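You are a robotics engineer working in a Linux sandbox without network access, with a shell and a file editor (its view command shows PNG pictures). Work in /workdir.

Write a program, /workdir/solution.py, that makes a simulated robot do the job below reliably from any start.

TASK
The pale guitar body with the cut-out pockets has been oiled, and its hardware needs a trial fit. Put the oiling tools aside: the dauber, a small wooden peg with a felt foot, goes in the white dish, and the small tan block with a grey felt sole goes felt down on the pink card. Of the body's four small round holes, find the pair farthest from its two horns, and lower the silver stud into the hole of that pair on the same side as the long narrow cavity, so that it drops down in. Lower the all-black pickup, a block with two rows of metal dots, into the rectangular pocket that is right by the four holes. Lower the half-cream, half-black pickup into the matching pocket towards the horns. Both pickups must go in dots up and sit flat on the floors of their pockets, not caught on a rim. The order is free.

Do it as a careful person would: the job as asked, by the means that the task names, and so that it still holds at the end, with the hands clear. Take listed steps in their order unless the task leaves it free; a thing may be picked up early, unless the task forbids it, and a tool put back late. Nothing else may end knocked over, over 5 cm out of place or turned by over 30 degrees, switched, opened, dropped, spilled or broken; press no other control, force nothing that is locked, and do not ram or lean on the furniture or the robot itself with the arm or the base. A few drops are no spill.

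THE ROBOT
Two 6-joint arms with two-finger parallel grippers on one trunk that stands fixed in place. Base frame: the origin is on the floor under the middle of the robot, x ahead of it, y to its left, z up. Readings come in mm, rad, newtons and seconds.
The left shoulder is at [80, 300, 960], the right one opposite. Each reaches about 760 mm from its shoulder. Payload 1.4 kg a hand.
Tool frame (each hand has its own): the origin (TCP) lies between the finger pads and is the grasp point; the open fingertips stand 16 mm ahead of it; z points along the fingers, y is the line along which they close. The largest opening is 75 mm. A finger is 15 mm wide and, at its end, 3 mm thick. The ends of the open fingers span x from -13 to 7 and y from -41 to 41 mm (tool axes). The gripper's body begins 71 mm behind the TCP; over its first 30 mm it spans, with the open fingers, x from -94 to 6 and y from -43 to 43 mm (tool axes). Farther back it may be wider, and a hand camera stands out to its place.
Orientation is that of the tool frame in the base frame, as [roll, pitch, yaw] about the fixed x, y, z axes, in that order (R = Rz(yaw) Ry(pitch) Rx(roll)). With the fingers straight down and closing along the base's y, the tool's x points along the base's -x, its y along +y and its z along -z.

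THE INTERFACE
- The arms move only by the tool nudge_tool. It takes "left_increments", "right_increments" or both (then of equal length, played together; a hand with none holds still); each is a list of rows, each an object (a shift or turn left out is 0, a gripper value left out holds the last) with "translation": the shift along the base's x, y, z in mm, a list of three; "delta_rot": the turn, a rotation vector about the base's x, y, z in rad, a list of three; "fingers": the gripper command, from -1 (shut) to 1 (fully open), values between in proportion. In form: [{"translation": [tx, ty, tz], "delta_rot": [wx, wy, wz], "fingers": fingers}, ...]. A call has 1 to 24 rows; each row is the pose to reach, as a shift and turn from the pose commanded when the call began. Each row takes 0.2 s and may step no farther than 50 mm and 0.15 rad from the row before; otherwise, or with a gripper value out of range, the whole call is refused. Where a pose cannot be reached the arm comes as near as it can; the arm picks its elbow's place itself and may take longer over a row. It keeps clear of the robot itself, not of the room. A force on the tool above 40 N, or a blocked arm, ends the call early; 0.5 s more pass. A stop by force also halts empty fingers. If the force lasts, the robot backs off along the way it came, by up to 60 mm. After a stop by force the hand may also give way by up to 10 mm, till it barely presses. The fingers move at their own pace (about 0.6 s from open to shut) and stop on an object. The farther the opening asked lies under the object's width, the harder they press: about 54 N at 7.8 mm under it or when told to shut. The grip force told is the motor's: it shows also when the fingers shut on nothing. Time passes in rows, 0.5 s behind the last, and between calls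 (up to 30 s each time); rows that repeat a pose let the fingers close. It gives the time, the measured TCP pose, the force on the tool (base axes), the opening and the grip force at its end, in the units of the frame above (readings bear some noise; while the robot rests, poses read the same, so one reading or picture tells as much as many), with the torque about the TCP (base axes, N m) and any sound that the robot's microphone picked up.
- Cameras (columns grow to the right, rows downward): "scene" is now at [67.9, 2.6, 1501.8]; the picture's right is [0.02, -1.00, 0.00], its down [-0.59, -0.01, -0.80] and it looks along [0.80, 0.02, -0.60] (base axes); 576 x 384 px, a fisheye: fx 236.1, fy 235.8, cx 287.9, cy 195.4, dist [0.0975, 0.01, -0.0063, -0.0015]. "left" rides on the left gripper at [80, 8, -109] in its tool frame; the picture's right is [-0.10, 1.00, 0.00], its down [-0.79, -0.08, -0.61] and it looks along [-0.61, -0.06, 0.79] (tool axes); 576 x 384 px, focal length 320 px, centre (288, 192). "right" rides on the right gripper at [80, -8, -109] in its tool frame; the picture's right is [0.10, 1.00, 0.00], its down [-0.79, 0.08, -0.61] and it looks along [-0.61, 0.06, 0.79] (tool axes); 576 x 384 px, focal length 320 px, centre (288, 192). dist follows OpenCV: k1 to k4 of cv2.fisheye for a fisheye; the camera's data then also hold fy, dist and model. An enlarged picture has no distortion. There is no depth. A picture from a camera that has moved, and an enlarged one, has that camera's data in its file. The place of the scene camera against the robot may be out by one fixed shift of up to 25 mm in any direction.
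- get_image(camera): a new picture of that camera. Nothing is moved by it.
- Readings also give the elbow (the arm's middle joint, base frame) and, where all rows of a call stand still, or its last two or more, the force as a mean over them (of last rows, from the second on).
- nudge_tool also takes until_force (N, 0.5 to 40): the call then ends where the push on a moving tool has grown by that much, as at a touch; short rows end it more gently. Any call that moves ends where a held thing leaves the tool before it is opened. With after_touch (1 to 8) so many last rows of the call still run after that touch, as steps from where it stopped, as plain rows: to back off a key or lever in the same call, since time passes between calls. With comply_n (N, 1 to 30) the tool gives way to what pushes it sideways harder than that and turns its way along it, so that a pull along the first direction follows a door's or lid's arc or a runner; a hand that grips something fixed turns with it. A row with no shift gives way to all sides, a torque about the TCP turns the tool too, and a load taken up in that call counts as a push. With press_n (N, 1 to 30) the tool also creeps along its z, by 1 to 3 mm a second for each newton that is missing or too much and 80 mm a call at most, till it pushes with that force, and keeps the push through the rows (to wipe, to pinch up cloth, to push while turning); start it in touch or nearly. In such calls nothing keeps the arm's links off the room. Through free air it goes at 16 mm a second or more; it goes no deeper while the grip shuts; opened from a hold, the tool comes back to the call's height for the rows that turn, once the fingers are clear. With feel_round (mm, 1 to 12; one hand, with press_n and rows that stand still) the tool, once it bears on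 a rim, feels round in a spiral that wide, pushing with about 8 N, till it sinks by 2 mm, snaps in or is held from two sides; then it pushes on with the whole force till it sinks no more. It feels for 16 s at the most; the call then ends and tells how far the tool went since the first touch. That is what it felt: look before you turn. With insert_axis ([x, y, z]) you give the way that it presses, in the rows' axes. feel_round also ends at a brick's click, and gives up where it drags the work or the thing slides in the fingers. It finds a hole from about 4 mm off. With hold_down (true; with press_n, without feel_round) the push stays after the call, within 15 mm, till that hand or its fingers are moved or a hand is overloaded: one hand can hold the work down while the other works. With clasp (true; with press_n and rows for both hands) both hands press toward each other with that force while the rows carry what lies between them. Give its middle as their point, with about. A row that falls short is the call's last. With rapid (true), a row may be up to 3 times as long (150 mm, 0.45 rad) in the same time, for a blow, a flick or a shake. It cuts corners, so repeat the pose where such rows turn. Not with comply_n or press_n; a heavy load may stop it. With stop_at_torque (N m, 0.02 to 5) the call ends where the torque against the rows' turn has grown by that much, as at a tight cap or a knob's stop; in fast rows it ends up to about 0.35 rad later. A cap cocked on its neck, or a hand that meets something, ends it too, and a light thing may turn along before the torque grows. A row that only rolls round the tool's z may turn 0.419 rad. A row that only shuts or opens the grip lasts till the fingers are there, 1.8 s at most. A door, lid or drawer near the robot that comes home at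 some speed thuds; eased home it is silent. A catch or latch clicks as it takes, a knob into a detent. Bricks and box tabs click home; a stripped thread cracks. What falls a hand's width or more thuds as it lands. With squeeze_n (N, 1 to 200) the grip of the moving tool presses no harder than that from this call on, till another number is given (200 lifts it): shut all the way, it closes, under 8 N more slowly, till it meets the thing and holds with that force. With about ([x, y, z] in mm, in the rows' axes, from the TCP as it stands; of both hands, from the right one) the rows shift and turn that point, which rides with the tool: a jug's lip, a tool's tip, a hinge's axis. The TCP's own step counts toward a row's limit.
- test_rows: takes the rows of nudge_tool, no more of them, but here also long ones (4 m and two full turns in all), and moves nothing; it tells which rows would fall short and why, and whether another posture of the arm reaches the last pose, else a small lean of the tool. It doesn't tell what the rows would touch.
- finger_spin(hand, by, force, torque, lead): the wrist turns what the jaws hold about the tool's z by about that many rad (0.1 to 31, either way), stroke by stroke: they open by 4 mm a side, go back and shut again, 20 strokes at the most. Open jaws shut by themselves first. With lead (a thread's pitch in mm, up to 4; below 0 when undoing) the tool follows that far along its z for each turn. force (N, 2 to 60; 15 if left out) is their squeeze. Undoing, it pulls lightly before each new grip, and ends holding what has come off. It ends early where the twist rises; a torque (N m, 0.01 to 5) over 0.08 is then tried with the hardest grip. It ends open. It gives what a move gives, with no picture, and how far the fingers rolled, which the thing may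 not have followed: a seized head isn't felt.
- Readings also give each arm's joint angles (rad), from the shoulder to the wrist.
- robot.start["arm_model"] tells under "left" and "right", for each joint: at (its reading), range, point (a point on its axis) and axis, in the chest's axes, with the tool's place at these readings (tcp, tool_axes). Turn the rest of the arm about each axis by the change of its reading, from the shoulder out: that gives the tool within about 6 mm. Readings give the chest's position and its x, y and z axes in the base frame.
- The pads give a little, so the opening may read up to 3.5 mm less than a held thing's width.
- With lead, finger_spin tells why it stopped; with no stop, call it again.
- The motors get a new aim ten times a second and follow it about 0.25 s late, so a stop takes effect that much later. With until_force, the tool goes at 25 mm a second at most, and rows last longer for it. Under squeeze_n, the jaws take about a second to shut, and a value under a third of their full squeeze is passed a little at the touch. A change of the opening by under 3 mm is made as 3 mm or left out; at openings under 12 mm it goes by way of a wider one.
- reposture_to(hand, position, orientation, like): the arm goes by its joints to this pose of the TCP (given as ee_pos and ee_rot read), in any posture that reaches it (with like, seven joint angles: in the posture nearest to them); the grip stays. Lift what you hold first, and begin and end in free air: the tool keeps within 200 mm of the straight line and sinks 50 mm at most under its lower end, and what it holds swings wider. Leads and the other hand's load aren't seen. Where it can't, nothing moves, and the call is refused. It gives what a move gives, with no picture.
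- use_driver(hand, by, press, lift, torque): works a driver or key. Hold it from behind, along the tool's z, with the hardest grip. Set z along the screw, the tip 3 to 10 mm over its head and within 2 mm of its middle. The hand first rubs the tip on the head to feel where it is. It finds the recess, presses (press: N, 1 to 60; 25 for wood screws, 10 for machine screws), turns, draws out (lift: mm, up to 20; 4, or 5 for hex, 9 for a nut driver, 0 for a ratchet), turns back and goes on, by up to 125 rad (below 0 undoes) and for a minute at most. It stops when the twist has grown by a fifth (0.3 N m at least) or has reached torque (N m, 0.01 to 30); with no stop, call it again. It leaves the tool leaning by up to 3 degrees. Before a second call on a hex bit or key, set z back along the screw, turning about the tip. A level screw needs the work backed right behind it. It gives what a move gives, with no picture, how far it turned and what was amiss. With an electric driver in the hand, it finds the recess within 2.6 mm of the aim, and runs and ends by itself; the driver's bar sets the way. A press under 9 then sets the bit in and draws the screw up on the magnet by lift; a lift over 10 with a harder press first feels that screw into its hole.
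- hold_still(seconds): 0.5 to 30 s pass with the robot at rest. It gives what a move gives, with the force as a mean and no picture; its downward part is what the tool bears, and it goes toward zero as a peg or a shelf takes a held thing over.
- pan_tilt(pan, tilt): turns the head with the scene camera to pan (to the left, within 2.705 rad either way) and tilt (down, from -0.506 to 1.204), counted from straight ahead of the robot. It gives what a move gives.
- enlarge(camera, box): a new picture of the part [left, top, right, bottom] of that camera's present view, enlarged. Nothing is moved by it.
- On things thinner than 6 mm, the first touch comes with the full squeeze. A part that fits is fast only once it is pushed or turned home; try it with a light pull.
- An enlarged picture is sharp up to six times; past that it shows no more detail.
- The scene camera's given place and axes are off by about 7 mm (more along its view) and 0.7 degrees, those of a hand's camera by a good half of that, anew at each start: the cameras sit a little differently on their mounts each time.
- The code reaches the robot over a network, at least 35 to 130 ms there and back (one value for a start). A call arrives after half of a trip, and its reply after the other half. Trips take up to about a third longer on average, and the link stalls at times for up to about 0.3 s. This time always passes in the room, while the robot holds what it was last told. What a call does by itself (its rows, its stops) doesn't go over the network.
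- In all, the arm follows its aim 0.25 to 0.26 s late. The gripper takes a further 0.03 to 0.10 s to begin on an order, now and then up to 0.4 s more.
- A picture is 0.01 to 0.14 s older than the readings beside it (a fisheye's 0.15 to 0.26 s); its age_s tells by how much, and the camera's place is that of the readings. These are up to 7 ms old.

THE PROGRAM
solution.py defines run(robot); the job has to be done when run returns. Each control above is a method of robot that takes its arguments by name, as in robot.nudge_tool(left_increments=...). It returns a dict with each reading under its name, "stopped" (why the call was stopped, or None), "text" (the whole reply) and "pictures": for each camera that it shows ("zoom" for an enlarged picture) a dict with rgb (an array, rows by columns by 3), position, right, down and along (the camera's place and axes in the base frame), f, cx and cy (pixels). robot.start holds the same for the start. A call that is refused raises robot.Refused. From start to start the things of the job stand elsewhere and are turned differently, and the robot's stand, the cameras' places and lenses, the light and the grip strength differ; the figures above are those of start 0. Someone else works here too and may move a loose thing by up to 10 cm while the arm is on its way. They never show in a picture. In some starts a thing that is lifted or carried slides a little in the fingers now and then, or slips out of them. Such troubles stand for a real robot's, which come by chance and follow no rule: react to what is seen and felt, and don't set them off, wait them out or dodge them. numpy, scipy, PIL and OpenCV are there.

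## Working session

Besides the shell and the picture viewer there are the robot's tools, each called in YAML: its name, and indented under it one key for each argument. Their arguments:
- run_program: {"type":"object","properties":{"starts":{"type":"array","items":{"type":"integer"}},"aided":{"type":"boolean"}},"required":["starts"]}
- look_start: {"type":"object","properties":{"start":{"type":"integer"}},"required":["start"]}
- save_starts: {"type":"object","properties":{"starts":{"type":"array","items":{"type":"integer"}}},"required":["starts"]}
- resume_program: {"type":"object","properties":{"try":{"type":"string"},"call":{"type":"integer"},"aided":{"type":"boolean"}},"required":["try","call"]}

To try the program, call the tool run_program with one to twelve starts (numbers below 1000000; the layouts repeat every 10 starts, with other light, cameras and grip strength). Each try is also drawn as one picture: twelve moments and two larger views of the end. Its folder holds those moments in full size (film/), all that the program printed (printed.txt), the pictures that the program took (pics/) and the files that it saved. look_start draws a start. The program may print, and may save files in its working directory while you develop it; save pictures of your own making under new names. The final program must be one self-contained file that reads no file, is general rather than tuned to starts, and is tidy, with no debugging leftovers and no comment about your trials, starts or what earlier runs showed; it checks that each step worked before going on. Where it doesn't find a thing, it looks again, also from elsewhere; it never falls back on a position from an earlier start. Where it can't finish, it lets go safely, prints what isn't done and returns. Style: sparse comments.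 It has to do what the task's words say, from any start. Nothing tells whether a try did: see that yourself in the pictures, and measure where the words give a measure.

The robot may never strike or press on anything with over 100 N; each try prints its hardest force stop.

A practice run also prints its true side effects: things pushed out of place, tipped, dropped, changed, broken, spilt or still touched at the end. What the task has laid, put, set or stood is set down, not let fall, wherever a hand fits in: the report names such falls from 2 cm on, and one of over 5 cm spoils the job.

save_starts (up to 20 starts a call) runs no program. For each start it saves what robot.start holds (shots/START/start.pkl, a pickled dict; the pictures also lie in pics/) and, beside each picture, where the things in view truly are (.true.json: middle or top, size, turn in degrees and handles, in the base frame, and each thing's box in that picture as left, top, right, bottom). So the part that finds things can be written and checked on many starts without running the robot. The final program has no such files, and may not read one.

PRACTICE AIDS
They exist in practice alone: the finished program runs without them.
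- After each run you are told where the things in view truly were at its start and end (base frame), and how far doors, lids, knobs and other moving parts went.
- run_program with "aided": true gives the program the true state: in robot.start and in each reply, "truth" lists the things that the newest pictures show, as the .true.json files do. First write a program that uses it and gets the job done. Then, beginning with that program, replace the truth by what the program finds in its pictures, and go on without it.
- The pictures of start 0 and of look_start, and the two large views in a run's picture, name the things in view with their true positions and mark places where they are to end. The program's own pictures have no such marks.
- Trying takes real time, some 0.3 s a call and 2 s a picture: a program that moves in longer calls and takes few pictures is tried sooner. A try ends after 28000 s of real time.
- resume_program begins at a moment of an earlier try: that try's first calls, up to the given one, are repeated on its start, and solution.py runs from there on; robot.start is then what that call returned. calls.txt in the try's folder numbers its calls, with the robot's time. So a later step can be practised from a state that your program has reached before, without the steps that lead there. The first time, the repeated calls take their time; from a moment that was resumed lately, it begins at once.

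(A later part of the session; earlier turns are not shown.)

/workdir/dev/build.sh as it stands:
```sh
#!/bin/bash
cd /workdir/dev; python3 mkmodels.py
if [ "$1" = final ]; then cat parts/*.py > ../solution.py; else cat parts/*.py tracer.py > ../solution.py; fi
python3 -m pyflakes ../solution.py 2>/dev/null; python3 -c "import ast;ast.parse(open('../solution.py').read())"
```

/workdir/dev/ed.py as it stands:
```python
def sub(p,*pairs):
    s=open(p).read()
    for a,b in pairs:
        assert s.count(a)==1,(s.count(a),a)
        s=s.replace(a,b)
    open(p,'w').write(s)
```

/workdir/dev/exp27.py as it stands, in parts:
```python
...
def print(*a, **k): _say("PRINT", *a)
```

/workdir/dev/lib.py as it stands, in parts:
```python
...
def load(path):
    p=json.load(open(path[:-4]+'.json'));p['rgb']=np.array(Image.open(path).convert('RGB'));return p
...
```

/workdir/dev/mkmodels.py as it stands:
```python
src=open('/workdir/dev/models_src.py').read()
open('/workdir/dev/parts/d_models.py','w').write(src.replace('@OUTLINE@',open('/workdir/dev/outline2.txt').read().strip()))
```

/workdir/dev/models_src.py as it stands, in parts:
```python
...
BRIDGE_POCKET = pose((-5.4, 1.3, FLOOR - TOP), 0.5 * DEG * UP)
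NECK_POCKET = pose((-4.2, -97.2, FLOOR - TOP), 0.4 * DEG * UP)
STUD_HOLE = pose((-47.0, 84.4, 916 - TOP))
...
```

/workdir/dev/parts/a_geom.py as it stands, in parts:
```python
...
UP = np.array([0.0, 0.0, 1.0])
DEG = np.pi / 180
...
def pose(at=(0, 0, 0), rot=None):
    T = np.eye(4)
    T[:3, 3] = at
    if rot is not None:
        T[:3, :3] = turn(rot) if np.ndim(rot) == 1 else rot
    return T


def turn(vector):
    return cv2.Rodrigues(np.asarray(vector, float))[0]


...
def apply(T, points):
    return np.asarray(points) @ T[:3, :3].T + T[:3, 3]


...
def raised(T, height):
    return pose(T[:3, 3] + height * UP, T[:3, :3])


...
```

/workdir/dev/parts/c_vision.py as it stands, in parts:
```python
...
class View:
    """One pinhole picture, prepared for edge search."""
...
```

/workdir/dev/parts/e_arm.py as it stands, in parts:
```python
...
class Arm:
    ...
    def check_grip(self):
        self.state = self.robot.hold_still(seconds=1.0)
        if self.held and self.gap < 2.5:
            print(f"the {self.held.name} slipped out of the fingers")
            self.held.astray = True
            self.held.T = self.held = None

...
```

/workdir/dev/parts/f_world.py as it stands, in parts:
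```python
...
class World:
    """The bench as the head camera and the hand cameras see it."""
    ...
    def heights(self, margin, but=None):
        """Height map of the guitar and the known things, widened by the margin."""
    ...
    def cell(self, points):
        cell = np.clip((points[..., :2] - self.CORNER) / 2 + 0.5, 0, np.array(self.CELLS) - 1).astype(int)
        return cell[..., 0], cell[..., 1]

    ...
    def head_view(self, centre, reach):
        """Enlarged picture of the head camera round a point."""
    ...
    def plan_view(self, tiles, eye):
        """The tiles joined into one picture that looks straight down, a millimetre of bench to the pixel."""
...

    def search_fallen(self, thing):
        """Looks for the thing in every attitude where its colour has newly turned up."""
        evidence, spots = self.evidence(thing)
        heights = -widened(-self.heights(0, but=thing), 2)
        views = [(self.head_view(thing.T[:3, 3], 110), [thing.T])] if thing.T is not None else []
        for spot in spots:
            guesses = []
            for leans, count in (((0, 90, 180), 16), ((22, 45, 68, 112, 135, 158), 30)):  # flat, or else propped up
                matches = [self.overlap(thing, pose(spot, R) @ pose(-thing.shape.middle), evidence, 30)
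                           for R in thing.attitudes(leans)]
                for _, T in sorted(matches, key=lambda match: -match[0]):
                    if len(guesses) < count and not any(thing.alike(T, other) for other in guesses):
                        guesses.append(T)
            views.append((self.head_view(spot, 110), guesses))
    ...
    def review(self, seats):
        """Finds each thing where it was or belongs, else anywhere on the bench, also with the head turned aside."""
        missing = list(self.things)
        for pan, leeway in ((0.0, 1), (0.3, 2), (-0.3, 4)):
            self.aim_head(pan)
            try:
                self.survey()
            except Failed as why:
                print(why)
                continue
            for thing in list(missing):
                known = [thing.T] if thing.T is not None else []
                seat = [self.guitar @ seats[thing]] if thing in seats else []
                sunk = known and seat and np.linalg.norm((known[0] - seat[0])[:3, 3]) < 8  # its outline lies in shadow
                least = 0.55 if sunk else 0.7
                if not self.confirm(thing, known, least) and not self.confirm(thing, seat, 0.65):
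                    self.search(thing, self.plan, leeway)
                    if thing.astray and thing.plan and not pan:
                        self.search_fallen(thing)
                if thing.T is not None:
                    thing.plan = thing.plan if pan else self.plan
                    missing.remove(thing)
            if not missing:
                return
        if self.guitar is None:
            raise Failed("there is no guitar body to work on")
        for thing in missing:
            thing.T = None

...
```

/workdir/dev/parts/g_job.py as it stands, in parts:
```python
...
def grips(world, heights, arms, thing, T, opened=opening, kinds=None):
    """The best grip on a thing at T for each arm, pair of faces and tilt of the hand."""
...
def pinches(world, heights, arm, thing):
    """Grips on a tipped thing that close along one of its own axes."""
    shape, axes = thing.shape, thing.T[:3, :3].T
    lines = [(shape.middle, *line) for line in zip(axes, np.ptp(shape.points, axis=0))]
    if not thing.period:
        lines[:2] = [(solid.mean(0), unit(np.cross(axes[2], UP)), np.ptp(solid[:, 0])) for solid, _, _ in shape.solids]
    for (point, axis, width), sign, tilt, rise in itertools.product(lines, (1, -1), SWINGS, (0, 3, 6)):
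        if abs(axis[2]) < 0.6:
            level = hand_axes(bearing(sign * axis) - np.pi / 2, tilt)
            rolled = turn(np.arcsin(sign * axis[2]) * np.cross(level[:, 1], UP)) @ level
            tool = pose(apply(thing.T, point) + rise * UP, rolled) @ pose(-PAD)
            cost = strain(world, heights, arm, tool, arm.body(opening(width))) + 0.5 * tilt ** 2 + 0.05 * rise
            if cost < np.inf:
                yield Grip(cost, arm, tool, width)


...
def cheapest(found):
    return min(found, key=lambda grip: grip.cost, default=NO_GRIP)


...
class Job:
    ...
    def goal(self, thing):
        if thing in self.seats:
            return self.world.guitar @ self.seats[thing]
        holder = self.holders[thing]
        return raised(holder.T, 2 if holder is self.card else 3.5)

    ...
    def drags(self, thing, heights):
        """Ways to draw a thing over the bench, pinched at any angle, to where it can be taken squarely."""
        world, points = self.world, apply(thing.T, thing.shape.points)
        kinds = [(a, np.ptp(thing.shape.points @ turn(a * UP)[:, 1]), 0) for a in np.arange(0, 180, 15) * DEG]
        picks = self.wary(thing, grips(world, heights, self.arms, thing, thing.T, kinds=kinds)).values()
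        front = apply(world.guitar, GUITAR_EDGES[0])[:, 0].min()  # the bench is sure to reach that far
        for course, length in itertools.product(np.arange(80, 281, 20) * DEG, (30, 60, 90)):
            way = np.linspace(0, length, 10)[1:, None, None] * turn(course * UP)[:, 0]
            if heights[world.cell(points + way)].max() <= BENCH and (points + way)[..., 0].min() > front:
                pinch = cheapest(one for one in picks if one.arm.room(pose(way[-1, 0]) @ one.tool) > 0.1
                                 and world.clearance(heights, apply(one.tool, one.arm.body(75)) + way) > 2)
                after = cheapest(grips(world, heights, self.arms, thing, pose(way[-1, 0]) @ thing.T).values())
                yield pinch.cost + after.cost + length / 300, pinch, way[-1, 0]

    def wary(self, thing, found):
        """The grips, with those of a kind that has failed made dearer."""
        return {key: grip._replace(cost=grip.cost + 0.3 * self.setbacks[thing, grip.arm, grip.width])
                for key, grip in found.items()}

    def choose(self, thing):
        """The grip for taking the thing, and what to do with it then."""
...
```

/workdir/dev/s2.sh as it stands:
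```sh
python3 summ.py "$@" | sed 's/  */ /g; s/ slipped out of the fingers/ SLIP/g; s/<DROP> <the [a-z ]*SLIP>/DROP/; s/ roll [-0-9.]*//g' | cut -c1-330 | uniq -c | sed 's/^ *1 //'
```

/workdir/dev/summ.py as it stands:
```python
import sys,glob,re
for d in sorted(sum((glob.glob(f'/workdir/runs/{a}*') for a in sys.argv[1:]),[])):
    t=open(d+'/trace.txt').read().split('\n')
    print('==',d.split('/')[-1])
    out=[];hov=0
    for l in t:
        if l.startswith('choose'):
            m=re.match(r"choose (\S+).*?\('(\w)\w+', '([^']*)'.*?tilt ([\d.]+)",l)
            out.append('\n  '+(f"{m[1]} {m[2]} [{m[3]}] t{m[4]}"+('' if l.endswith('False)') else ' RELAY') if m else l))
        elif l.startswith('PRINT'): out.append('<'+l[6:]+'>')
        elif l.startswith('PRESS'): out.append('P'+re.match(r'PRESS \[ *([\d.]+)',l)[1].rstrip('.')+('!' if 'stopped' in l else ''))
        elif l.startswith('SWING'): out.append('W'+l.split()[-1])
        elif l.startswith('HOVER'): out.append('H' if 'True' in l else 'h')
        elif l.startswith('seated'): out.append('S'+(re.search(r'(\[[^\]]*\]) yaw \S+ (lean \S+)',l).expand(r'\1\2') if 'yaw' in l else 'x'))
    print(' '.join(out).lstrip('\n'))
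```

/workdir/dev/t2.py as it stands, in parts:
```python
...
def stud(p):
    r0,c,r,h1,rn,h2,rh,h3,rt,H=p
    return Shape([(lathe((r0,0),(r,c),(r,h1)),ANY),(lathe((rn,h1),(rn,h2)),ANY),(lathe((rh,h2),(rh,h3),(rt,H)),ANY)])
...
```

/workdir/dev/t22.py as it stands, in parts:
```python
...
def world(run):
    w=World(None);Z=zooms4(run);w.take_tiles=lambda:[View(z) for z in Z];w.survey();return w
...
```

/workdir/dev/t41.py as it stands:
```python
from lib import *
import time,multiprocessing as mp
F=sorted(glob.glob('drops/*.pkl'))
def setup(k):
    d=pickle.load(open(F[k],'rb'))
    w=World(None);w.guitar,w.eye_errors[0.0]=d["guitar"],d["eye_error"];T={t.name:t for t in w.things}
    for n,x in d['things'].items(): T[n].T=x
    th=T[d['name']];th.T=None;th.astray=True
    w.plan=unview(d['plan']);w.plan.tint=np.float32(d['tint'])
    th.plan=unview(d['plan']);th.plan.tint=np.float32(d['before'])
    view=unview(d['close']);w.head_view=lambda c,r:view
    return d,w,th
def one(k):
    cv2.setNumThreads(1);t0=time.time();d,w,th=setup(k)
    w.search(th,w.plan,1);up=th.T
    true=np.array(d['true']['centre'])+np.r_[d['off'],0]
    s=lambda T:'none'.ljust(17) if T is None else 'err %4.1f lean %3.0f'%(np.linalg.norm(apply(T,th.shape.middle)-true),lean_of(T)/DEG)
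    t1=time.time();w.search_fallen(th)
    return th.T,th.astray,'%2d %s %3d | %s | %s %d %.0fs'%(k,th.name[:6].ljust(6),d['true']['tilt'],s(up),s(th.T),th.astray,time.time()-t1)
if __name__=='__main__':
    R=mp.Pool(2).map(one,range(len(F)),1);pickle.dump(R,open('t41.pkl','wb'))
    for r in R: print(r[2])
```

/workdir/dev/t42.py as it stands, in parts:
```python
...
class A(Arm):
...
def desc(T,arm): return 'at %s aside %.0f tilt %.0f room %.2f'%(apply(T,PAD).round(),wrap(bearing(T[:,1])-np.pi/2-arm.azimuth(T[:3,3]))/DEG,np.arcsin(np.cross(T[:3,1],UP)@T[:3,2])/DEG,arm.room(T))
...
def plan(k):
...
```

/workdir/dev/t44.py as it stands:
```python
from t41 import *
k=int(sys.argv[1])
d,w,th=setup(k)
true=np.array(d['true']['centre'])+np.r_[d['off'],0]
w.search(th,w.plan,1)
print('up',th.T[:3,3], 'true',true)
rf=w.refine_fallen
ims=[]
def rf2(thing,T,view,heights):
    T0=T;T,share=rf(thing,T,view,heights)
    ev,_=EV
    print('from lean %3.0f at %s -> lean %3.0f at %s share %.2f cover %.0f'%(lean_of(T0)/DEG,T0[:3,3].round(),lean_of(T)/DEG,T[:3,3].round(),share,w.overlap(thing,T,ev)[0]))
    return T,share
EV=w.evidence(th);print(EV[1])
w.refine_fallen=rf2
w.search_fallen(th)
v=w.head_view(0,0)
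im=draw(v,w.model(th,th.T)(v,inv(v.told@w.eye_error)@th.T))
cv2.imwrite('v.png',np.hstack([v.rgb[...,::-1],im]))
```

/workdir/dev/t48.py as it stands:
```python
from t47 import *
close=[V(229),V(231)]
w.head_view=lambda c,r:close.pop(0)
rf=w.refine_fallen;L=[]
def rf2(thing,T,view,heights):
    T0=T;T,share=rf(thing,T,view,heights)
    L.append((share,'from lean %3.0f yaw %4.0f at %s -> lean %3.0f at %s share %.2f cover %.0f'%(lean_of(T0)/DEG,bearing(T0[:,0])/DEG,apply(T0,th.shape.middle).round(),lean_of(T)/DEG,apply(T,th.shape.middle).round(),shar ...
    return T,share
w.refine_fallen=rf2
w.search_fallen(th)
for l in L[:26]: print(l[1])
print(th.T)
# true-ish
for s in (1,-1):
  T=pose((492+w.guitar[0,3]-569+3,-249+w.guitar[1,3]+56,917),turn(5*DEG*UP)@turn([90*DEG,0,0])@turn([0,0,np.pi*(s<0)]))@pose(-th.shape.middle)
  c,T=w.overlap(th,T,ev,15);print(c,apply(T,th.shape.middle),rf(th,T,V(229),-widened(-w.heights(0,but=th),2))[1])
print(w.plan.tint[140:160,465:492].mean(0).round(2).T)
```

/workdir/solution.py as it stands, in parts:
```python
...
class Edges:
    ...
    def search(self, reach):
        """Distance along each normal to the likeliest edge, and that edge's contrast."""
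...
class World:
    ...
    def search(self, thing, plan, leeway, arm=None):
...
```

run_program:
  starts: [201,204,208]
  aided: true

```text
start 201: the program ran to its end; ended at 526 s after 398 calls; force stops 0; side effects: none; picture: runs/063_start201/film.png
truly, at the start (base frame, mm): bridge stud middle [550.0, -250.0, 918.0], turned -90.0 degrees; lower tailpiece hole top [522.0, 28.0, 916.0], turned -15.0 degrees; felt oil dauber middle [564.0, -163.0, 943.0], turned -90.0 degrees; felt waxing block middle [530.0, 140.0, 958.0], turned -90.0 degrees; build card middle [460.0, 447.0, 901.0], turned 138.0 degrees; black pickup middle [567.0, 328.0, 910.0], turned -121.0 degrees; bridge pickup pocket top [563.0, -55.0, 924.0], turned -90.0 degrees; cream striped pickup middle [460.0, -270.0, 910.0], turned -90.0 degrees; neck pickup pocket top [564.0, -153.0, 924.0], turned -90.0 degrees; tool drawer middle [600.0, 370.0, 740.0], slid to 0.0 (shut 0.0, open 360.0); hardware drawer middle [600.0, -410.0, 740.0], slid to 0.0 (shut 0.0, open 360.0); guitar body middle [569.0, -56.0, 921.0], turned -90.0 degrees; drilled stud holder middle [705.0, -400.0, 911.0], turned -108.0 degrees; clamp drawer middle [600.0, -20.0, 740.0], slid to 0.0 (shut 0.0, open 360.0)
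truly, at the end (base frame, mm): lower tailpiece hole top [522.0, 28.0, 916.0], turned -15.0 degrees; felt oil dauber middle [504.0, -420.0, 936.0], turned -120.0 degrees; white oil dish middle [501.0, -419.0, 918.0], turned 48.0 degrees; felt waxing block middle [459.0, 446.0, 918.0], turned -42.0 degrees; build card middle [460.0, 447.0, 901.0], turned 138.0 degrees; black pickup middle [563.0, -57.0, 934.0], turned -89.0 degrees; bridge pickup pocket top [563.0, -55.0, 924.0], turned -90.0 degrees; cream striped pickup middle [504.0, -227.0, 910.0], turned -67.0 degrees; neck pickup pocket top [564.0, -153.0, 924.0], turned -90.0 degrees
truly, parts that move: tool drawer slides from 0 (shut) to 360 (open) mm: 0 at the start, 0 to 0 on the way, 0 at the end; hardware drawer slides from 0 (shut) to 360 (open) mm: 0 at the start, 0 to 0 on the way, 0 at the end; clamp drawer slides from 0 (shut) to 360 (open) mm: 0 at the start, 0 to 0 on the way, 0 at the end; maple board middle fret slides from 0 (shut) to 2 (open) mm: 0 at the start, 0 to 0 on the way, 0 at the end; rosewood board middle fret slides from 0 (shut) to 2 (open) mm: 0 at the start, 0 to 0 on the way, 0 at the end; bench scale tare button slides from 0 (shut) to 2 (open) mm: -0 at the start, -0 to -0 on the way, -0 at the end
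felt  0; cream 0; black 0; black 0; cream 0; cream 0; cream 0;

start 204: the program ran to its end; ended at 874 s after 635 calls; force stops 0; side effects: none; picture: runs/063_start204/film.png
truly, at the start (base frame, mm): lower tailpiece hole top [572.0, 78.0, 916.0], turned -15.0 degrees; felt oil dauber middle [614.0, -113.0, 943.0], turned -90.0 degrees; felt waxing block middle [580.0, 190.0, 958.0], turned -90.0 degrees; build card middle [502.0, 415.0, 901.0], turned 172.0 degrees; black pickup middle [593.0, 260.0, 910.0], turned 95.0 degrees; bridge pickup pocket top [613.0, -5.0, 924.0], turned -90.0 degrees; cream striped pickup middle [510.0, -220.0, 910.0], turned -90.0 degrees; neck pickup pocket top [614.0, -103.0, 924.0], turned -90.0 degrees; hardware drawer middle [650.0, -360.0, 740.0], slid to 0.0 (shut 0.0, open 360.0); tool drawer middle [650.0, 420.0, 740.0], slid to 0.0 (shut 0.0, open 360.0); guitar body middle [619.0, -6.0, 921.0], turned -90.0 degrees; drilled stud holder middle [755.0, -350.0, 911.0], turned -108.0 degrees; clamp drawer middle [650.0, 30.0, 740.0], slid to 0.0 (shut 0.0, open 360.0)
truly, at the end (base frame, mm): lower tailpiece hole top [572.0, 78.0, 916.0], turned -15.0 degrees; felt oil dauber middle [603.0, -400.0, 936.0], turned -119.0 degrees; white oil dish middle [599.0, -400.0, 918.0], turned 128.0 degrees; felt waxing block middle [504.0, 414.0, 918.0], turned -6.0 degrees; build card middle [502.0, 415.0, 901.0], turned 172.0 degrees; black pickup middle [613.0, -6.0, 934.0], turned 92.0 degrees; bridge pickup pocket top [613.0, -5.0, 924.0], turned -90.0 degrees; cream striped pickup middle [617.0, -104.0, 934.0], turned 91.0 degrees; neck pickup pocket top [614.0, -103.0, 924.0], turned -90.0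 degrees
truly, parts that move: hardware drawer slides from 0 (shut) to 360 (open) mm: 0 at the start, 0 to 0 on the way, 0 at the end; tool drawer slides from 0 (shut) to 360 (open) mm: 0 at the start, 0 to 0 on the way, 0 at the end; clamp drawer slides from 0 (shut) to 360 (open) mm: 0 at the start, 0 to 0 on the way, 0 at the end; maple board middle fret slides from 0 (shut) to 2 (open) mm: 0 at the start, 0 to 0 on the way, 0 at the end; bench scale tare button slides from 0 (shut) to 2 (open) mm: -0 at the start, -0 to -0 on the way, -0 at the end; rosewood board middle fret slides from 0 (shut) to 2 (open) mm: 0 at the start, 0 to 0 on the way, 0 at the end
felt  0; cream 180; cream 180; cream 90; cream 90; cream 0; cream 0; cream 0; black 0; black 0;

start 208: the program ran to its end; ended at 725 s after 453 calls; force stops 0; side effects: none; picture: runs/063_start208/film.png
truly, at the start (base frame, mm): bridge stud middle [550.0, -200.0, 918.0], turned -90.0 degrees; lower tailpiece hole top [522.0, 78.0, 916.0], turned -15.0 degrees; felt oil dauber middle [564.0, -113.0, 943.0], turned -90.0 degrees; felt waxing block middle [530.0, 190.0, 958.0], turned -90.0 degrees; build card middle [447.0, 302.0, 901.0], turned 76.0 degrees; black pickup middle [559.0, 351.0, 910.0], turned 31.0 degrees; bridge pickup pocket top [563.0, -5.0, 924.0], turned -90.0 degrees; cream striped pickup middle [460.0, -220.0, 910.0], turned -90.0 degrees; neck pickup pocket top [564.0, -103.0, 924.0], turned -90.0 degrees; hardware drawer middle [600.0, -360.0, 740.0], slid to 0.0 (shut 0.0, open 360.0); tool drawer middle [600.0, 420.0, 740.0], slid to 0.0 (shut 0.0, open 360.0); guitar body middle [569.0, -6.0, 921.0], turned -90.0 degrees; drilled stud holder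 middle [705.0, -350.0, 911.0], turned -108.0 degrees; clamp drawer middle [600.0, 30.0, 740.0], slid to 0.0 (shut 0.0, open 360.0)
truly, at the end (base frame, mm): lower tailpiece hole top [522.0, 78.0, 916.0], turned -15.0 degrees; felt oil dauber middle [586.0, -450.0, 936.0], turned -125.0 degrees; white oil dish middle [584.0, -450.0, 918.0], turned 3.0 degrees; felt waxing block middle [434.0, 304.0, 918.0], turned -104.0 degrees; build card middle [439.0, 303.0, 901.0], turned 75.0 degrees; black pickup middle [616.0, 230.0, 917.0], turned -169.0 degrees; bridge pickup pocket top [563.0, -5.0, 924.0], turned -90.0 degrees; cream striped pickup middle [567.0, -106.0, 934.0], turned -89.0 degrees; neck pickup pocket top [564.0, -103.0, 924.0], turned -90.0 degrees; wooden mallet middle [712.0, 555.0, 930.0], turned 88.0 degrees
truly, parts that move: hardware drawer slides from 0 (shut) to 360 (open) mm: 0 at the start, 0 to 0 on the way, 0 at the end; tool drawer slides from 0 (shut) to 360 (open) mm: 0 at the start, 0 to 0 on the way, 0 at the end; clamp drawer slides from 0 (shut) to 360 (open) mm: 0 at the start, 0 to 0 on the way, 0 at the end; maple board middle fret slides from 0 (shut) to 2 (open) mm: 0 at the start, 0 to 0 on the way, 0 at the end; rosewood board middle fret slides from 0 (shut) to 2 (open) mm: 0 at the start, 0 to 0 on the way, 0 at the end; bench scale tare button slides from 0 (shut) to 2 (open) mm: -0 at the start, -0 to -0 on the way, -0 at the end
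felt  3; cream 0; cream 0; black 90;
```

```bash
cd /workdir/dev; python3 summ.py 063 | sed 's/  */ /g; s/ slipped out of the fingers/ SLIP/g' | cut -c1-420; R=../runs/063_start201; grep -n "choose cream\|DRAG\|cream.*FALLEN\|FALLEN cream" $R/trace.txt | cut -c1-200
```

```text
== 063_start201
 dauber r [0.0 0.0] t30.0 
 felt l [0.0 0.1] t30.0 <DROP> <the felt block SLIP> <FALLEN felt b [-48.6 372.6 -42. ] yaw 115.2 lean 0.0 False > 
 felt l [0.4 0.4] t30.0 
 cream r [0.0 0.0] t30.0 <DROP> <the cream and black pickup SLIP> <FALLEN cream [ -66.6 -169.4 -42. ] yaw 21.9 lean 0.0 False > 
 choose cream and black pickup no arm can bring the cream and black pickup to its place <no arm can bring the cream and black pickup to its place> 
 black l [0.1 0.3] t30.0 RELAY <DROP> <the black pickup SLIP> <FALLEN black [ -5.9 359.3 -42. ] yaw 150.7 lean 0.0 False > 
 black l [0.4 0.3] t30.0 RELAY 
 black r [0.1 0.1] t40.0 H S[ -5.5 -0.1 -18.2]lean 1.0 
 choose cream and black pickup no arm can bring the cream and black pickup to its place <no arm can bring the cream and black pickup to its place> 
 choose cream and black pickup no arm can bring the cream and black pickup to its place <no arm can bring the cream and black pickup to its place> 
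 choose cream and black pickup no arm can bring the cream and black pickup to its place <no arm can bring the cream and black pickup to its place> <Not in place: cream and black pickup>
== 063_start204
 dauber r [0.1 0.1] t42.5 
 felt l [0.1 0.6] t37.5 <DROP> <the felt block SLIP> <FALLEN felt b [-67.1 339. -42. ] yaw 137.8 lean 0.0 False > 
 felt l [0.2 0.1] t30.0 
 cream r [0.1 0.1] t42.5 <DROP> <the cream and black pickup SLIP> <FALLEN cream [ -54.5 -205.4 -20.6] yaw 57.5 lean 174.6 True > 
 cream r [0.4 0.0] t30.0 <LAY [ -96.5 -286.9 -20.9] head -66.6 tilt 25.0 roll 0.0 > <FALLEN cream [ -90.8 -291.8 -23.4] yaw -66.9 lean 179.7 True > 
 cream r [2.1 0.0] t40.0 <LAY [-123.3 -367.7 -5.6] head 54.3 tilt 50.0 roll -0.0 > <FALLEN cream [-122.8 -367. -8.3] yaw -41.0 lean 89.4 True > 
 cream r [0.0 0.0] t10.0 <LAY [-119.6 -269.1 -1.6] head 66.4 tilt 10.0 roll -0.0 > <FALLEN cream [-108.4 -273. -9. ] yaw 136.1 lean 89.7 True > 
 cream r [0.7 0.0] t60.0 <LAY [-119.6 -362.3 -15.5] head -100.7 tilt 10.0 roll 0.0 > <FALLEN cream [-115.8 -355.9 -42. ] yaw 79.3 lean 0.0 False > 
 cream r [0.5 0.7] t30.0 RELAY 
 cream r [0.6 0.4] t42.5 <the cream and black pickup is not where it was> 
 cream r [0.9 0.7] t42.5 H S[ -4.1 -96.9 -17.2]lean 0.6 
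 black l [0.0 0.2] t32.5 RELAY <DROP> <the black pickup SLIP> <FALLEN black [-35. 254.2 -42. ] yaw -2.4 lean 0.0 False > 
 black l [0.6 0.5] t30.0 RELAY 
 black r [0.4 0.5] t55.0 H S[ -5. 1.3 -17.7]lean 1.0 <Everything is in place.>
== 063_start208
 dauber r [0.0 0.0] t35.0 
 felt l [0.0 0.0] t30.0 <DROP> <the felt block SLIP> <FALLEN felt b [-76.3 267.9 -42. ] yaw 83.4 lean 0.0 False > 
 felt l [0.3 0.3] t30.0 
 cream r [0.0 0.1] t35.0 <DROP> <the cream and black pickup SLIP> <FALLEN cream [ -77.9 -171.7 -42. ] yaw 27.7 lean 0.0 False > 
 cream r [1.3 0.7] t22.5 RELAY 
 cream r [0.7 0.4] t35.0 H S[ -4.8 -99. -16.5]lean 0.7 
 black l [0.7 0.3] t45.0 <DROP> <the black pickup SLIP> <FALLEN black [ 45.3 247. -22.4] yaw 13.3 lean 95.9 True > 
 choose black pickup no arm can right the black pickup <no arm can right the black pickup> <FALLEN black False True > <the black pickup is not to be seen> <FALLEN black False True > <the black pickup is not to be seen> <FALLEN black False True > <Not in place: black pickup>
141:choose cream and black pickup ('right', '0.0 0.0', '[-116.3 -212.2  -17.2] head -0.6 tilt 30.0 roll 0.0', '[ -9.  -97.2  18.8] head 0.4 tilt 30.0 roll 0.0', False)
166:PRINT FALLEN cream  [ -66.6 -169.4  -42. ] yaw 21.9 lean 0.0 False 
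171:choose cream and black pickup no arm can bring the cream and black pickup to its place
329:choose cream and black pickup no arm can bring the cream and black pickup to its place
339:choose cream and black pickup no arm can bring the cream and black pickup to its place
349:choose cream and black pickup no arm can bring the cream and black pickup to its place
```

```bash
cd /workdir/dev; cat > off.py <<'E'
from t42 import *
def offline(run,snap=-1,tile=-1):
    RR='/workdir/runs/'+run
    d=pickle.load(open(sorted(glob.glob(RR+'/snap_*.pkl'))[snap],'rb'))
    J=Job.__new__(Job);w=J.world=World(None);w.guitar,w.eye_errors[0.0]=d['guitar'],d['eye_error'];T={t.name:t for t in w.things}
    for n,x in d['things'].items(): T[n].T=x
    Z=sorted(glob.glob(RR+'/pics/*zoom.json'));F_=[json.load(open(f)) for f in Z]
    tiles=[k for k in range(len(Z)-3) if all(F_[k+i]['position'][2]>1400 and F_[k+i]['f']<900 for i in range(4)) and abs(F_[k]['along'][1])<0.1]
    k=tiles[tile];t=[View(load(Z[k+i][:-5]+'.png')) for i in range(4)];w.plan=w.plan_view(t,t[0].told@w.eye_error)
    J.arms=[A('left'),A('right')];J.dauber,J.block,J.cream,J.black,J.stud,J.dish,J.card=w.things
    J.seats={J.cream:NECK_POCKET,J.black:BRIDGE_POCKET,J.stud:STUD_HOLE};J.holders={J.dauber:J.dish,J.block:J.card};J.setbacks=Counter()
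    for a in J.arms: a.error[:3]=d['args'][0][2]['error'][:3]
    return J
def tell(J,th):
    try:
        p,s=J.choose(th);return '%s %s w%.0f cost %.1f %s'%(s.func.__name__,p.arm.side,p.width,p.cost,desc(p.tool,p.arm))
    except Failed as e: return str(e)
E
cat > t52.py <<'E'
from off import *
J=offline('063_start201');print(tell(J,J.cream));S=J.stud.T;J.stud.T=J.goal(J.stud);print(tell(J,J.cream))
a=J.world.plan.rgb[60:400,300:1200,::-1]
J=offline('063_start208',-10);w=J.world;th=J.black
for s in (1,-1):
    R_=w.guitar[:3,:3]@turn(13.3*DEG*UP)@turn([s*90*DEG,0,0])
    th.T=pose(apply(w.guitar,[45.3,247,-25]),R_);th.astray=True
    H=w.heights(2,but=th);print(apply(th.T,th.shape.middle),len(list(pinches(w,H,J.arms[0],th))),tell(J,th))
cv2.imwrite('v.png',np.vstack([a,w.plan.rgb[60:400,300:1200,::-1]]))
E
python3 t52.py
```

```text
no arm can bring the cream and black pickup to its place
no arm can bring the cream and black pickup to its place
[635.16 238.71 917.  ] 0 no arm can right the black pickup
[630.63 256.54 917.  ] 9 lay left w17 cost 0.4 at [631. 257. 920.] aside 19 tilt 35 room 0.65
```

View /workdir/dev/v.png

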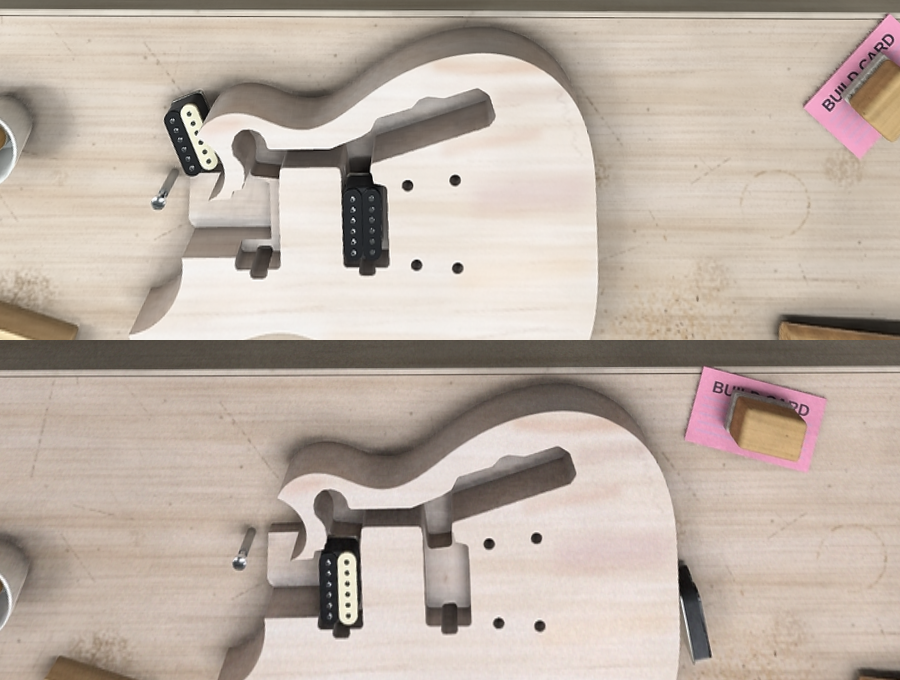

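```bash
cd /workdir/dev; cat > t53.py <<'E'
from off import *
J=offline('063_start201');w=J.world;th=J.cream;H=w.heights(2,but=th)
for op in (18,10):
  for short in (0,14,20,25):
    for ang,wd in ((0,34),(np.pi/2,66)):
      if ang and short>14: continue
      g=grips(w,H,J.arms,th,th.T,lambda x:min(x+op,75),[(ang,wd,short)]);print(op,short,wd,len(g),'%.1f'%cheapest(g.values()).cost)
pts=apply(th.T,th.shape.points);print('own overlap',H[w.cell(pts)].max(),w.heights(0,but=th)[w.cell(pts)].max())
print([round(x[0],1) for x in J.drags(th,H)])
E
python3 t53.py
```

```text
18 0 34 0 inf
18 0 66 0 inf
18 14 34 0 inf
18 14 66 0 inf
18 20 34 0 inf
18 25 34 0 inf
10 0 34 0 inf
10 0 66 0 inf
10 14 34 0 inf
10 14 66 0 inf
10 20 34 0 inf
10 25 34 0 inf
own overlap 911.0 911.0
[np.float64(inf), np.float64(inf), np.float64(inf), np.float64(inf), np.float64(inf), np.float64(inf)]
```

```bash
cd /workdir/dev; cat > t53.py <<'E'
from off import *
J=offline('063_start201');w=J.world;th=J.cream
for gone in (0,1):
 if gone: J.stud.T=J.goal(J.stud)
 H=w.heights(2,but=th)
 for op in (18,10):
  print(gone,op,end=': ')
  for ang,wd,shorts in ((0,34,(-24,-18,-12,24,30)),(np.pi/2,66,(-12,-6,6,12))):
    for short in shorts:
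      g=grips(w,H,J.arms,th,th.T,lambda x:min(x+op,75),[(ang,wd,short)]);print('w%d s%d %.1f'%(wd,short,cheapest(g.values()).cost),end=' | ')
  print()
im=np.uint8((w.heights(0,but=None)-900)*5+30);im=cv2.resize(im[50:140,200:300],None,fx=7,fy=7,interpolation=0);cv2.imwrite('v.png',im)
E
python3 t53.py; grep -l "slipped out" ../runs/0[3-5]*/trace.txt | while read f; do grep -q DROP $f || { echo -n "$(basename $(dirname $f)) "; n=$(grep -n "slipped out" $f | head -1 | cut -d: -f1); sed -n "$n,\$p" $f | grep -m1 "^choose" | cut -c1-110; }; done
```

```text
0 18: w34 s-24 inf | w34 s-18 inf | w34 s-12 inf | w34 s24 inf | w34 s30 inf | w66 s-12 inf | w66 s-6 inf | w66 s6 inf | w66 s12 inf | 
0 10: w34 s-24 inf | w34 s-18 inf | w34 s-12 inf | w34 s24 inf | w34 s30 1.7 | w66 s-12 inf | w66 s-6 inf | w66 s6 inf | w66 s12 inf | 
1 18: w34 s-24 inf | w34 s-18 inf | w34 s-12 inf | w34 s24 inf | w34 s30 inf | w66 s-12 inf | w66 s-6 inf | w66 s6 inf | w66 s12 inf | 
1 10: w34 s-24 inf | w34 s-18 inf | w34 s-12 inf | w34 s24 inf | w34 s30 1.7 | w66 s-12 inf | w66 s-6 inf | w66 s6 inf | w66 s12 inf | 
039_start53 choose cream and black pickup ('right', '0.5 0.5', '[-126.2 -214.9  -18.9] head -1.2 tilt 47.5 roll 0.0', '[-1
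040_start55 choose cream and black pickup ('right', '0.3 0.3', '[-121.7 -211.9  -17.2] head 0.1 tilt 30.0 roll 0.0', '[ -9
041_start63 choose cream and black pickup ('right', '0.7 0.5', '[-125.4 -196.2  -18.9] head -27.6 tilt 47.5 roll 0.0', '[-
048_start88 choose cream and black pickup ('right', '0.7 0.4', '[-113.2 -243.1  -17.6] head 64.7 tilt 35.0 roll 0.0', '[ -
048_start90 choose cream and black pickup ('right', '0.4 0.4', '[ -67.2 -197.2  -18.4] head 5.3 tilt 42.5 roll -0.0', '[-1
```

View /workdir/dev/v.png

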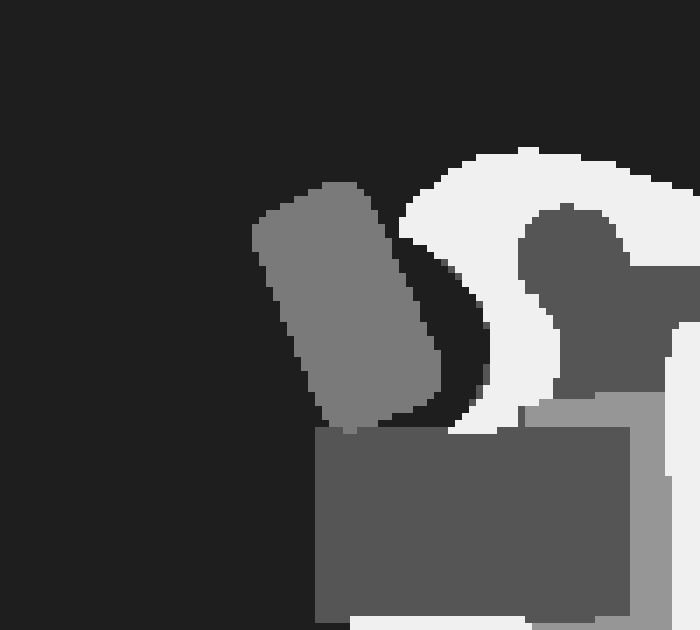

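```bash
cd /workdir/dev; python3 - <<'E'
from ed import sub
sub('parts/g_job.py',("""        picks = self.wary(thing, grips(world, heights, self.arms, thing, thing.T, kinds=kinds)).values()
""","""        picks = [grip._replace(cost=grip.cost + rise / 5) for rise in (0, 5.5) for grip in
                 self.wary(thing, grips(world, heights, self.arms, thing, raised(thing.T, rise), kinds=kinds)).values()]
"""),("""    lines = [(shape.middle, *line) for line in zip(axes, np.ptp(shape.points, axis=0))]
""","""    lines = [(shape.middle, *line) for line in zip(axes, np.ptp(shape.points, axis=0))]
    rises = (0, 3, 6, 10) if thing.period else (0, 3, 6)
"""),("SWINGS, (0, 3, 6)):","SWINGS, rises):"))
sub('parts/f_world.py',("""    def search_fallen(self, thing):
        \"\"\"Looks for the thing in every attitude where its colour has newly turned up.\"\"\"
""","""    def search_fallen(self, thing, known):
        \"\"\"Looks for the thing near its known poses, and in every attitude where its colour has newly turned up.\"\"\"
"""),("""        views = [(self.head_view(thing.T[:3, 3], 110), [thing.T])] if thing.T is not None else []
""","""        views = [(self.head_view(T[:3, 3], 110), [T]) for T in (*known, thing.T) if T is not None]
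"""),("self.search_fallen(thing)\n","self.search_fallen(thing, known)\n"))
E
sed -i 's/w.search_fallen(th)/w.search_fallen(th,[])/' t41.py t44.py t48.py; awk 'length>120' parts/*.py; python3 t52.py
```

```text
drag right w66 cost 3.1 at [ 506. -242.  925.] aside -75 tilt 15 room 0.60
drag right w66 cost 3.1 at [ 506. -242.  925.] aside -75 tilt 15 room 0.60
[635.16 238.71 917.  ] 0 no arm can right the black pickup
[630.63 256.54 917.  ] 13 lay left w17 cost 0.4 at [631. 257. 920.] aside 19 tilt 35 room 0.65
```

```bash
cd /workdir/dev; ./build.sh; R=../runs/063_start201; sed -n 160,165p $R/trace.txt | cut -c1-120; grep -n "pan_tilt\|hold_still" $R/calls.txt | head -8
```

```text
survey #66 share 1.00 hits 1310 moved(cam) [ 0. -0.  0.] [-0.  0. -0.] [571.7 -71.9 942. ] 
inspect dauber #67 share 0.94 hits 101 moved(cam) [ 0. -0.  0.] [-0.  0. -0.] [ -69.3 -363.1  -38.5] yaw -30.9 lean 0.0
inspect felt block #68 share 0.99 hits 178 moved(cam) [-0.  0. -0.] [-0. -0. -0.] [-102.8  505.6  -40. ] yaw 137.2 lean 
inspect cream and black pickup #69 share 0.17 hits 47 moved(cam) [-1.4 -4.3  4.2] [-0.  -0.3 -0.4] [  1.8 -95.8 -18. ] y
inspect cream and black pickup #70 share 0.94 hits 247 moved(cam) [-0.  -0.1  0.1] [0. 0. 0.] [ -66.7 -169.3  -42. ] yaw
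inspect cream and black pickup #71 share 0.94 hits 251 moved(cam) [-0.4  0.6 -0.6] [0.  0.1 0.1] [ -66.6 -169.4  -42. ] 
5:5 13.8 s pan_tilt
61:61 105.3 s pan_tilt
92:92 138.0 s hold_still
95:95 144.1 s pan_tilt
139:139 197.2 s pan_tilt
167:167 222.6 s hold_still
170:170 230.6 s pan_tilt
190:190 278.9 s pan_tilt
```

resume_program:
  try: "063_start201"
  call: 169

```text
start 201: the program ran to its end; ended at 230 s after 0 calls; force stops 0; side effects: none; picture: runs/064_start201/film.png
truly, at the start (base frame, mm): bridge stud middle [550.0, -250.0, 918.0], turned -90.0 degrees; lower tailpiece hole top [522.0, 28.0, 916.0], turned -15.0 degrees; felt oil dauber middle [564.0, -163.0, 943.0], turned -90.0 degrees; felt waxing block middle [530.0, 140.0, 958.0], turned -90.0 degrees; build card middle [460.0, 447.0, 901.0], turned 138.0 degrees; black pickup middle [567.0, 328.0, 910.0], turned -121.0 degrees; bridge pickup pocket top [563.0, -55.0, 924.0], turned -90.0 degrees; cream striped pickup middle [460.0, -270.0, 910.0], turned -90.0 degrees; neck pickup pocket top [564.0, -153.0, 924.0], turned -90.0 degrees; tool drawer middle [600.0, 370.0, 740.0], slid to 0.0 (shut 0.0, open 360.0); hardware drawer middle [600.0, -410.0, 740.0], slid to 0.0 (shut 0.0, open 360.0); guitar body middle [569.0, -56.0, 921.0], turned -90.0 degrees; drilled stud holder middle [705.0, -400.0, 911.0], turned -108.0 degrees; clamp drawer middle [600.0, -20.0, 740.0], slid to 0.0 (shut 0.0, open 360.0)
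truly, at the end (base frame, mm): lower tailpiece hole top [522.0, 28.0, 916.0], turned -15.0 degrees; felt oil dauber middle [504.0, -420.0, 936.0], turned -120.0 degrees; white oil dish middle [501.0, -419.0, 918.0], turned 48.0 degrees; felt waxing block middle [459.0, 446.0, 918.0], turned -42.0 degrees; build card middle [460.0, 447.0, 901.0], turned 138.0 degrees; black pickup middle [567.0, 328.0, 910.0], turned -121.0 degrees; bridge pickup pocket top [563.0, -55.0, 924.0], turned -90.0 degrees; cream striped pickup middle [504.0, -227.0, 910.0], turned -67.0 degrees; neck pickup pocket top [564.0, -153.0, 924.0], turned -90.0 degrees
truly, parts that move: tool drawer slides from 0 (shut) to 360 (open) mm: 0 at the start, 0 to 0 on the way, 0 at the end; hardware drawer slides from 0 (shut) to 360 (open) mm: 0 at the start, 0 to 0 on the way, 0 at the end; clamp drawer slides from 0 (shut) to 360 (open) mm: 0 at the start, 0 to 0 on the way, 0 at the end
CRASH Traceback (most recent call last):
  File "solution.py", line 1299, in __init__
    self.arms = [Arm(robot, side) for side in ("left", "right")]
                 ~~~^^^^^^^^^^^^^
  File "solution.py", line 533, in __init__
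    self.lens = View(robot.start["pictures"][side])
                     ~~~~~~~~~~~~~~~~~~~~~~~^^^^^^
KeyError: 'left'
```

```bash
cd /workdir/dev; cat > res.py <<'E'


_run2 = run
def run(robot):
    r = robot.hold_still(seconds=0.5)
    pics = {s: robot.get_image(camera=s)["pictures"][s] for s in ("left", "right")}
    robot.start.update(r); robot.start["pictures"] = pics
    _run2(robot)
E
cat parts/*.py tracer.py res.py > ../solution.py
```

```text
(no output)
```

resume_program:
  try: "063_start201"
  call: 169

```text
start 201: the program ran to its end; ended at 631 s after 308 calls; force stops 0; side effects: none; picture: runs/065_start201/film.png
truly, at the start (base frame, mm): bridge stud middle [550.0, -250.0, 918.0], turned -90.0 degrees; lower tailpiece hole top [522.0, 28.0, 916.0], turned -15.0 degrees; felt oil dauber middle [564.0, -163.0, 943.0], turned -90.0 degrees; felt waxing block middle [530.0, 140.0, 958.0], turned -90.0 degrees; build card middle [460.0, 447.0, 901.0], turned 138.0 degrees; black pickup middle [567.0, 328.0, 910.0], turned -121.0 degrees; bridge pickup pocket top [563.0, -55.0, 924.0], turned -90.0 degrees; cream striped pickup middle [460.0, -270.0, 910.0], turned -90.0 degrees; neck pickup pocket top [564.0, -153.0, 924.0], turned -90.0 degrees; tool drawer middle [600.0, 370.0, 740.0], slid to 0.0 (shut 0.0, open 360.0); hardware drawer middle [600.0, -410.0, 740.0], slid to 0.0 (shut 0.0, open 360.0); guitar body middle [569.0, -56.0, 921.0], turned -90.0 degrees; drilled stud holder middle [705.0, -400.0, 911.0], turned -108.0 degrees; clamp drawer middle [600.0, -20.0, 740.0], slid to 0.0 (shut 0.0, open 360.0)
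truly, at the end (base frame, mm): bridge stud middle [522.0, 28.0, 934.0], turned -60.0 degrees; lower tailpiece hole top [522.0, 28.0, 916.0], turned -15.0 degrees; felt oil dauber middle [504.0, -420.0, 936.0], turned -120.0 degrees; white oil dish middle [501.0, -419.0, 918.0], turned 48.0 degrees; felt waxing block middle [459.0, 446.0, 918.0], turned -42.0 degrees; build card middle [460.0, 447.0, 901.0], turned 138.0 degrees; black pickup middle [564.0, -56.0, 934.0], turned -89.0 degrees; bridge pickup pocket top [563.0, -55.0, 924.0], turned -90.0 degrees; cream striped pickup middle [566.0, -154.0, 934.0], turned -89.0 degrees; neck pickup pocket top [564.0, -153.0, 924.0], turned -90.0 degrees
truly, parts that move: tool drawer slides from 0 (shut) to 360 (open) mm: 0 at the start, 0 to 0 on the way, 0 at the end; hardware drawer slides from 0 (shut) to 360 (open) mm: 0 at the start, 0 to 0 on the way, 0 at the end; clamp drawer slides from 0 (shut) to 360 (open) mm: 0 at the start, 0 to 0 on the way, 0 at the end; bench scale tare button slides from 0 (shut) to 2 (open) mm: -0 at the start, -0 to -0 on the way, -0 at the end
Everything is in place.
```

```bash
cd /workdir/dev; bash s2.sh 065; ./build.sh
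```

```text
== 065_start201
 cream r [3.8 0.0] t15.0 <DRAG [-23. -19. 0.] > 
 cream r [0.0 0.0] t30.0 H S[ -5.5 -96.7 -16.6]lean 0.7 
 black l [0.1 0.3] t30.0 RELAY 
 black r [0.1 0.1] t40.0 H S[ -5.2 0.6 -17.5]lean 1.2 
 stud r [0.1 0.1] t40.0 H P8 P11 
 stud l [0.0 0.0] t37.5 P10 P12 S[-47.3 86.3 -24.6]lean 0.2 <Everything is in place.>
```

```bash
cd /workdir/dev; ./build.sh final; cp ../solution.py final_v3_candidate.py; awk 'length>120' ../solution.py | wc -l; wc ../solution.py; python3 - <<'E'
import ast,builtins,re,symtable
src=open('/workdir/solution.py').read();tree=ast.parse(src)
top=symtable.symtable(src,'s','exec')
defined={s.get_name() for s in top.get_symbols() if s.is_assigned() or s.is_imported() or s.is_namespace()}
def walk(t):
    for s in t.get_symbols():
        if s.is_global() and s.is_referenced() and s.get_name() not in defined and not hasattr(builtins,s.get_name()): print('undefined',s.get_name(),t.get_name())
    for c in t.get_children(): walk(c)
walk(top)
names=[n.id for n in ast.walk(tree) if isinstance(n,ast.Name) and isinstance(n.ctx,ast.Load)]
attrs=[n.attr for n in ast.walk(tree) if isinstance(n,ast.Attribute) and isinstance(n.ctx,ast.Load)]
for d in defined:
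    if d not in names and d!='run': print('unused global',d)
for n in ast.walk(tree):
    if isinstance(n,ast.ClassDef):
        for m in n.body:
            if isinstance(m,ast.FunctionDef) and not m.name.startswith('__') and m.name not in attrs: print('unused method',m.name)
    if isinstance(n,ast.Attribute) and isinstance(n.ctx,ast.Store) and n.attr not in attrs: print('unused attr',n.attr)
    if isinstance(n,ast.FunctionDef):
        loads={x.id for x in ast.walk(n) if isinstance(x,ast.Name) and isinstance(x.ctx,ast.Load)}
        for x in ast.walk(n):
            if isinstance(x,ast.Name) and isinstance(x.ctx,ast.Store) and x.id not in loads and x.id!='_': print('unused local',n.name,x.id)
        for a in n.args.args:
            if a.arg not in loads and a.arg!='self': print('unused arg',n.name,a.arg)
print([l.strip() for l in src.split('\n') if re.search(r'open\(|imwrite|pickle|truth|\btry [0-9]|start [0-9]',l)])
E
grep -n "#" ../solution.py | grep -v "^[0-9]*:# ---" | cut -c1-150 | sed 's/^\([0-9]*\):.*#/\1 #/'
```

```text
0
 1721 11104 91107 ../solution.py
[]
244 # reaches of the edge search in pixels, round by round
277 # Neighbouring points share their errors, so many of them count no more than a few dozen.
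349 # heights of the bench, the guitar's top and its pickup pockets' floors
353 # Edge of the guitar's top face in tenths of a millimetre; the horns point along -y, the long cavity lies at -x.
383 # Seen edges of one finger in the tool's frame, with y counted outward from its pad.
413 # Tints against the bench's colour (logarithms of green, red over green, blue over green) and their spreads.
494 # the middle of the pads' ends, where things are taken
521 # Errors: the base's twist, joints two to five, droop with reach, the tool's twist, and a twist that holds nearby.
524 # how far each joint trails its aim through friction and play
525 # the first joint's share of that which its reading does not show
526 # of the joints' drives, N mm per rad
527 # mm per N by which the readings sink under a push while the tool stands still
700 # a stop takes the push off by itself
758 # the mapped area, 2 mm to the cell
819 # ---- head camera
900 # it rides on the guitar
1011 # flat, or else propped up
1048 # its outline lies in shadow
1064 # ---- hand cameras
1096 # the wrist may have settled otherwise than it reads
1131 # a far edge then blurs into the near
1195 # from the guitar: x, y, degrees inward
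1277 # blocks rise best foot outward, pegs sideways
1327 # broad enough to bridge the holes
1347 # the bench is sure to reach that far
1365 # held by its head's rim, it goes all the way with the fingers clear of the wood
1446 # pinched askew, it may turn square
1494 # sight is least sure along its own line
1525 # in doubt, push on: pulling it out of the hole swings it in the fingers
1563 # it may have slid down in the fingers unseen
1607 # hemmed in, the fingers would drag what they press against
1708 # there may be a way once the others are gone
```

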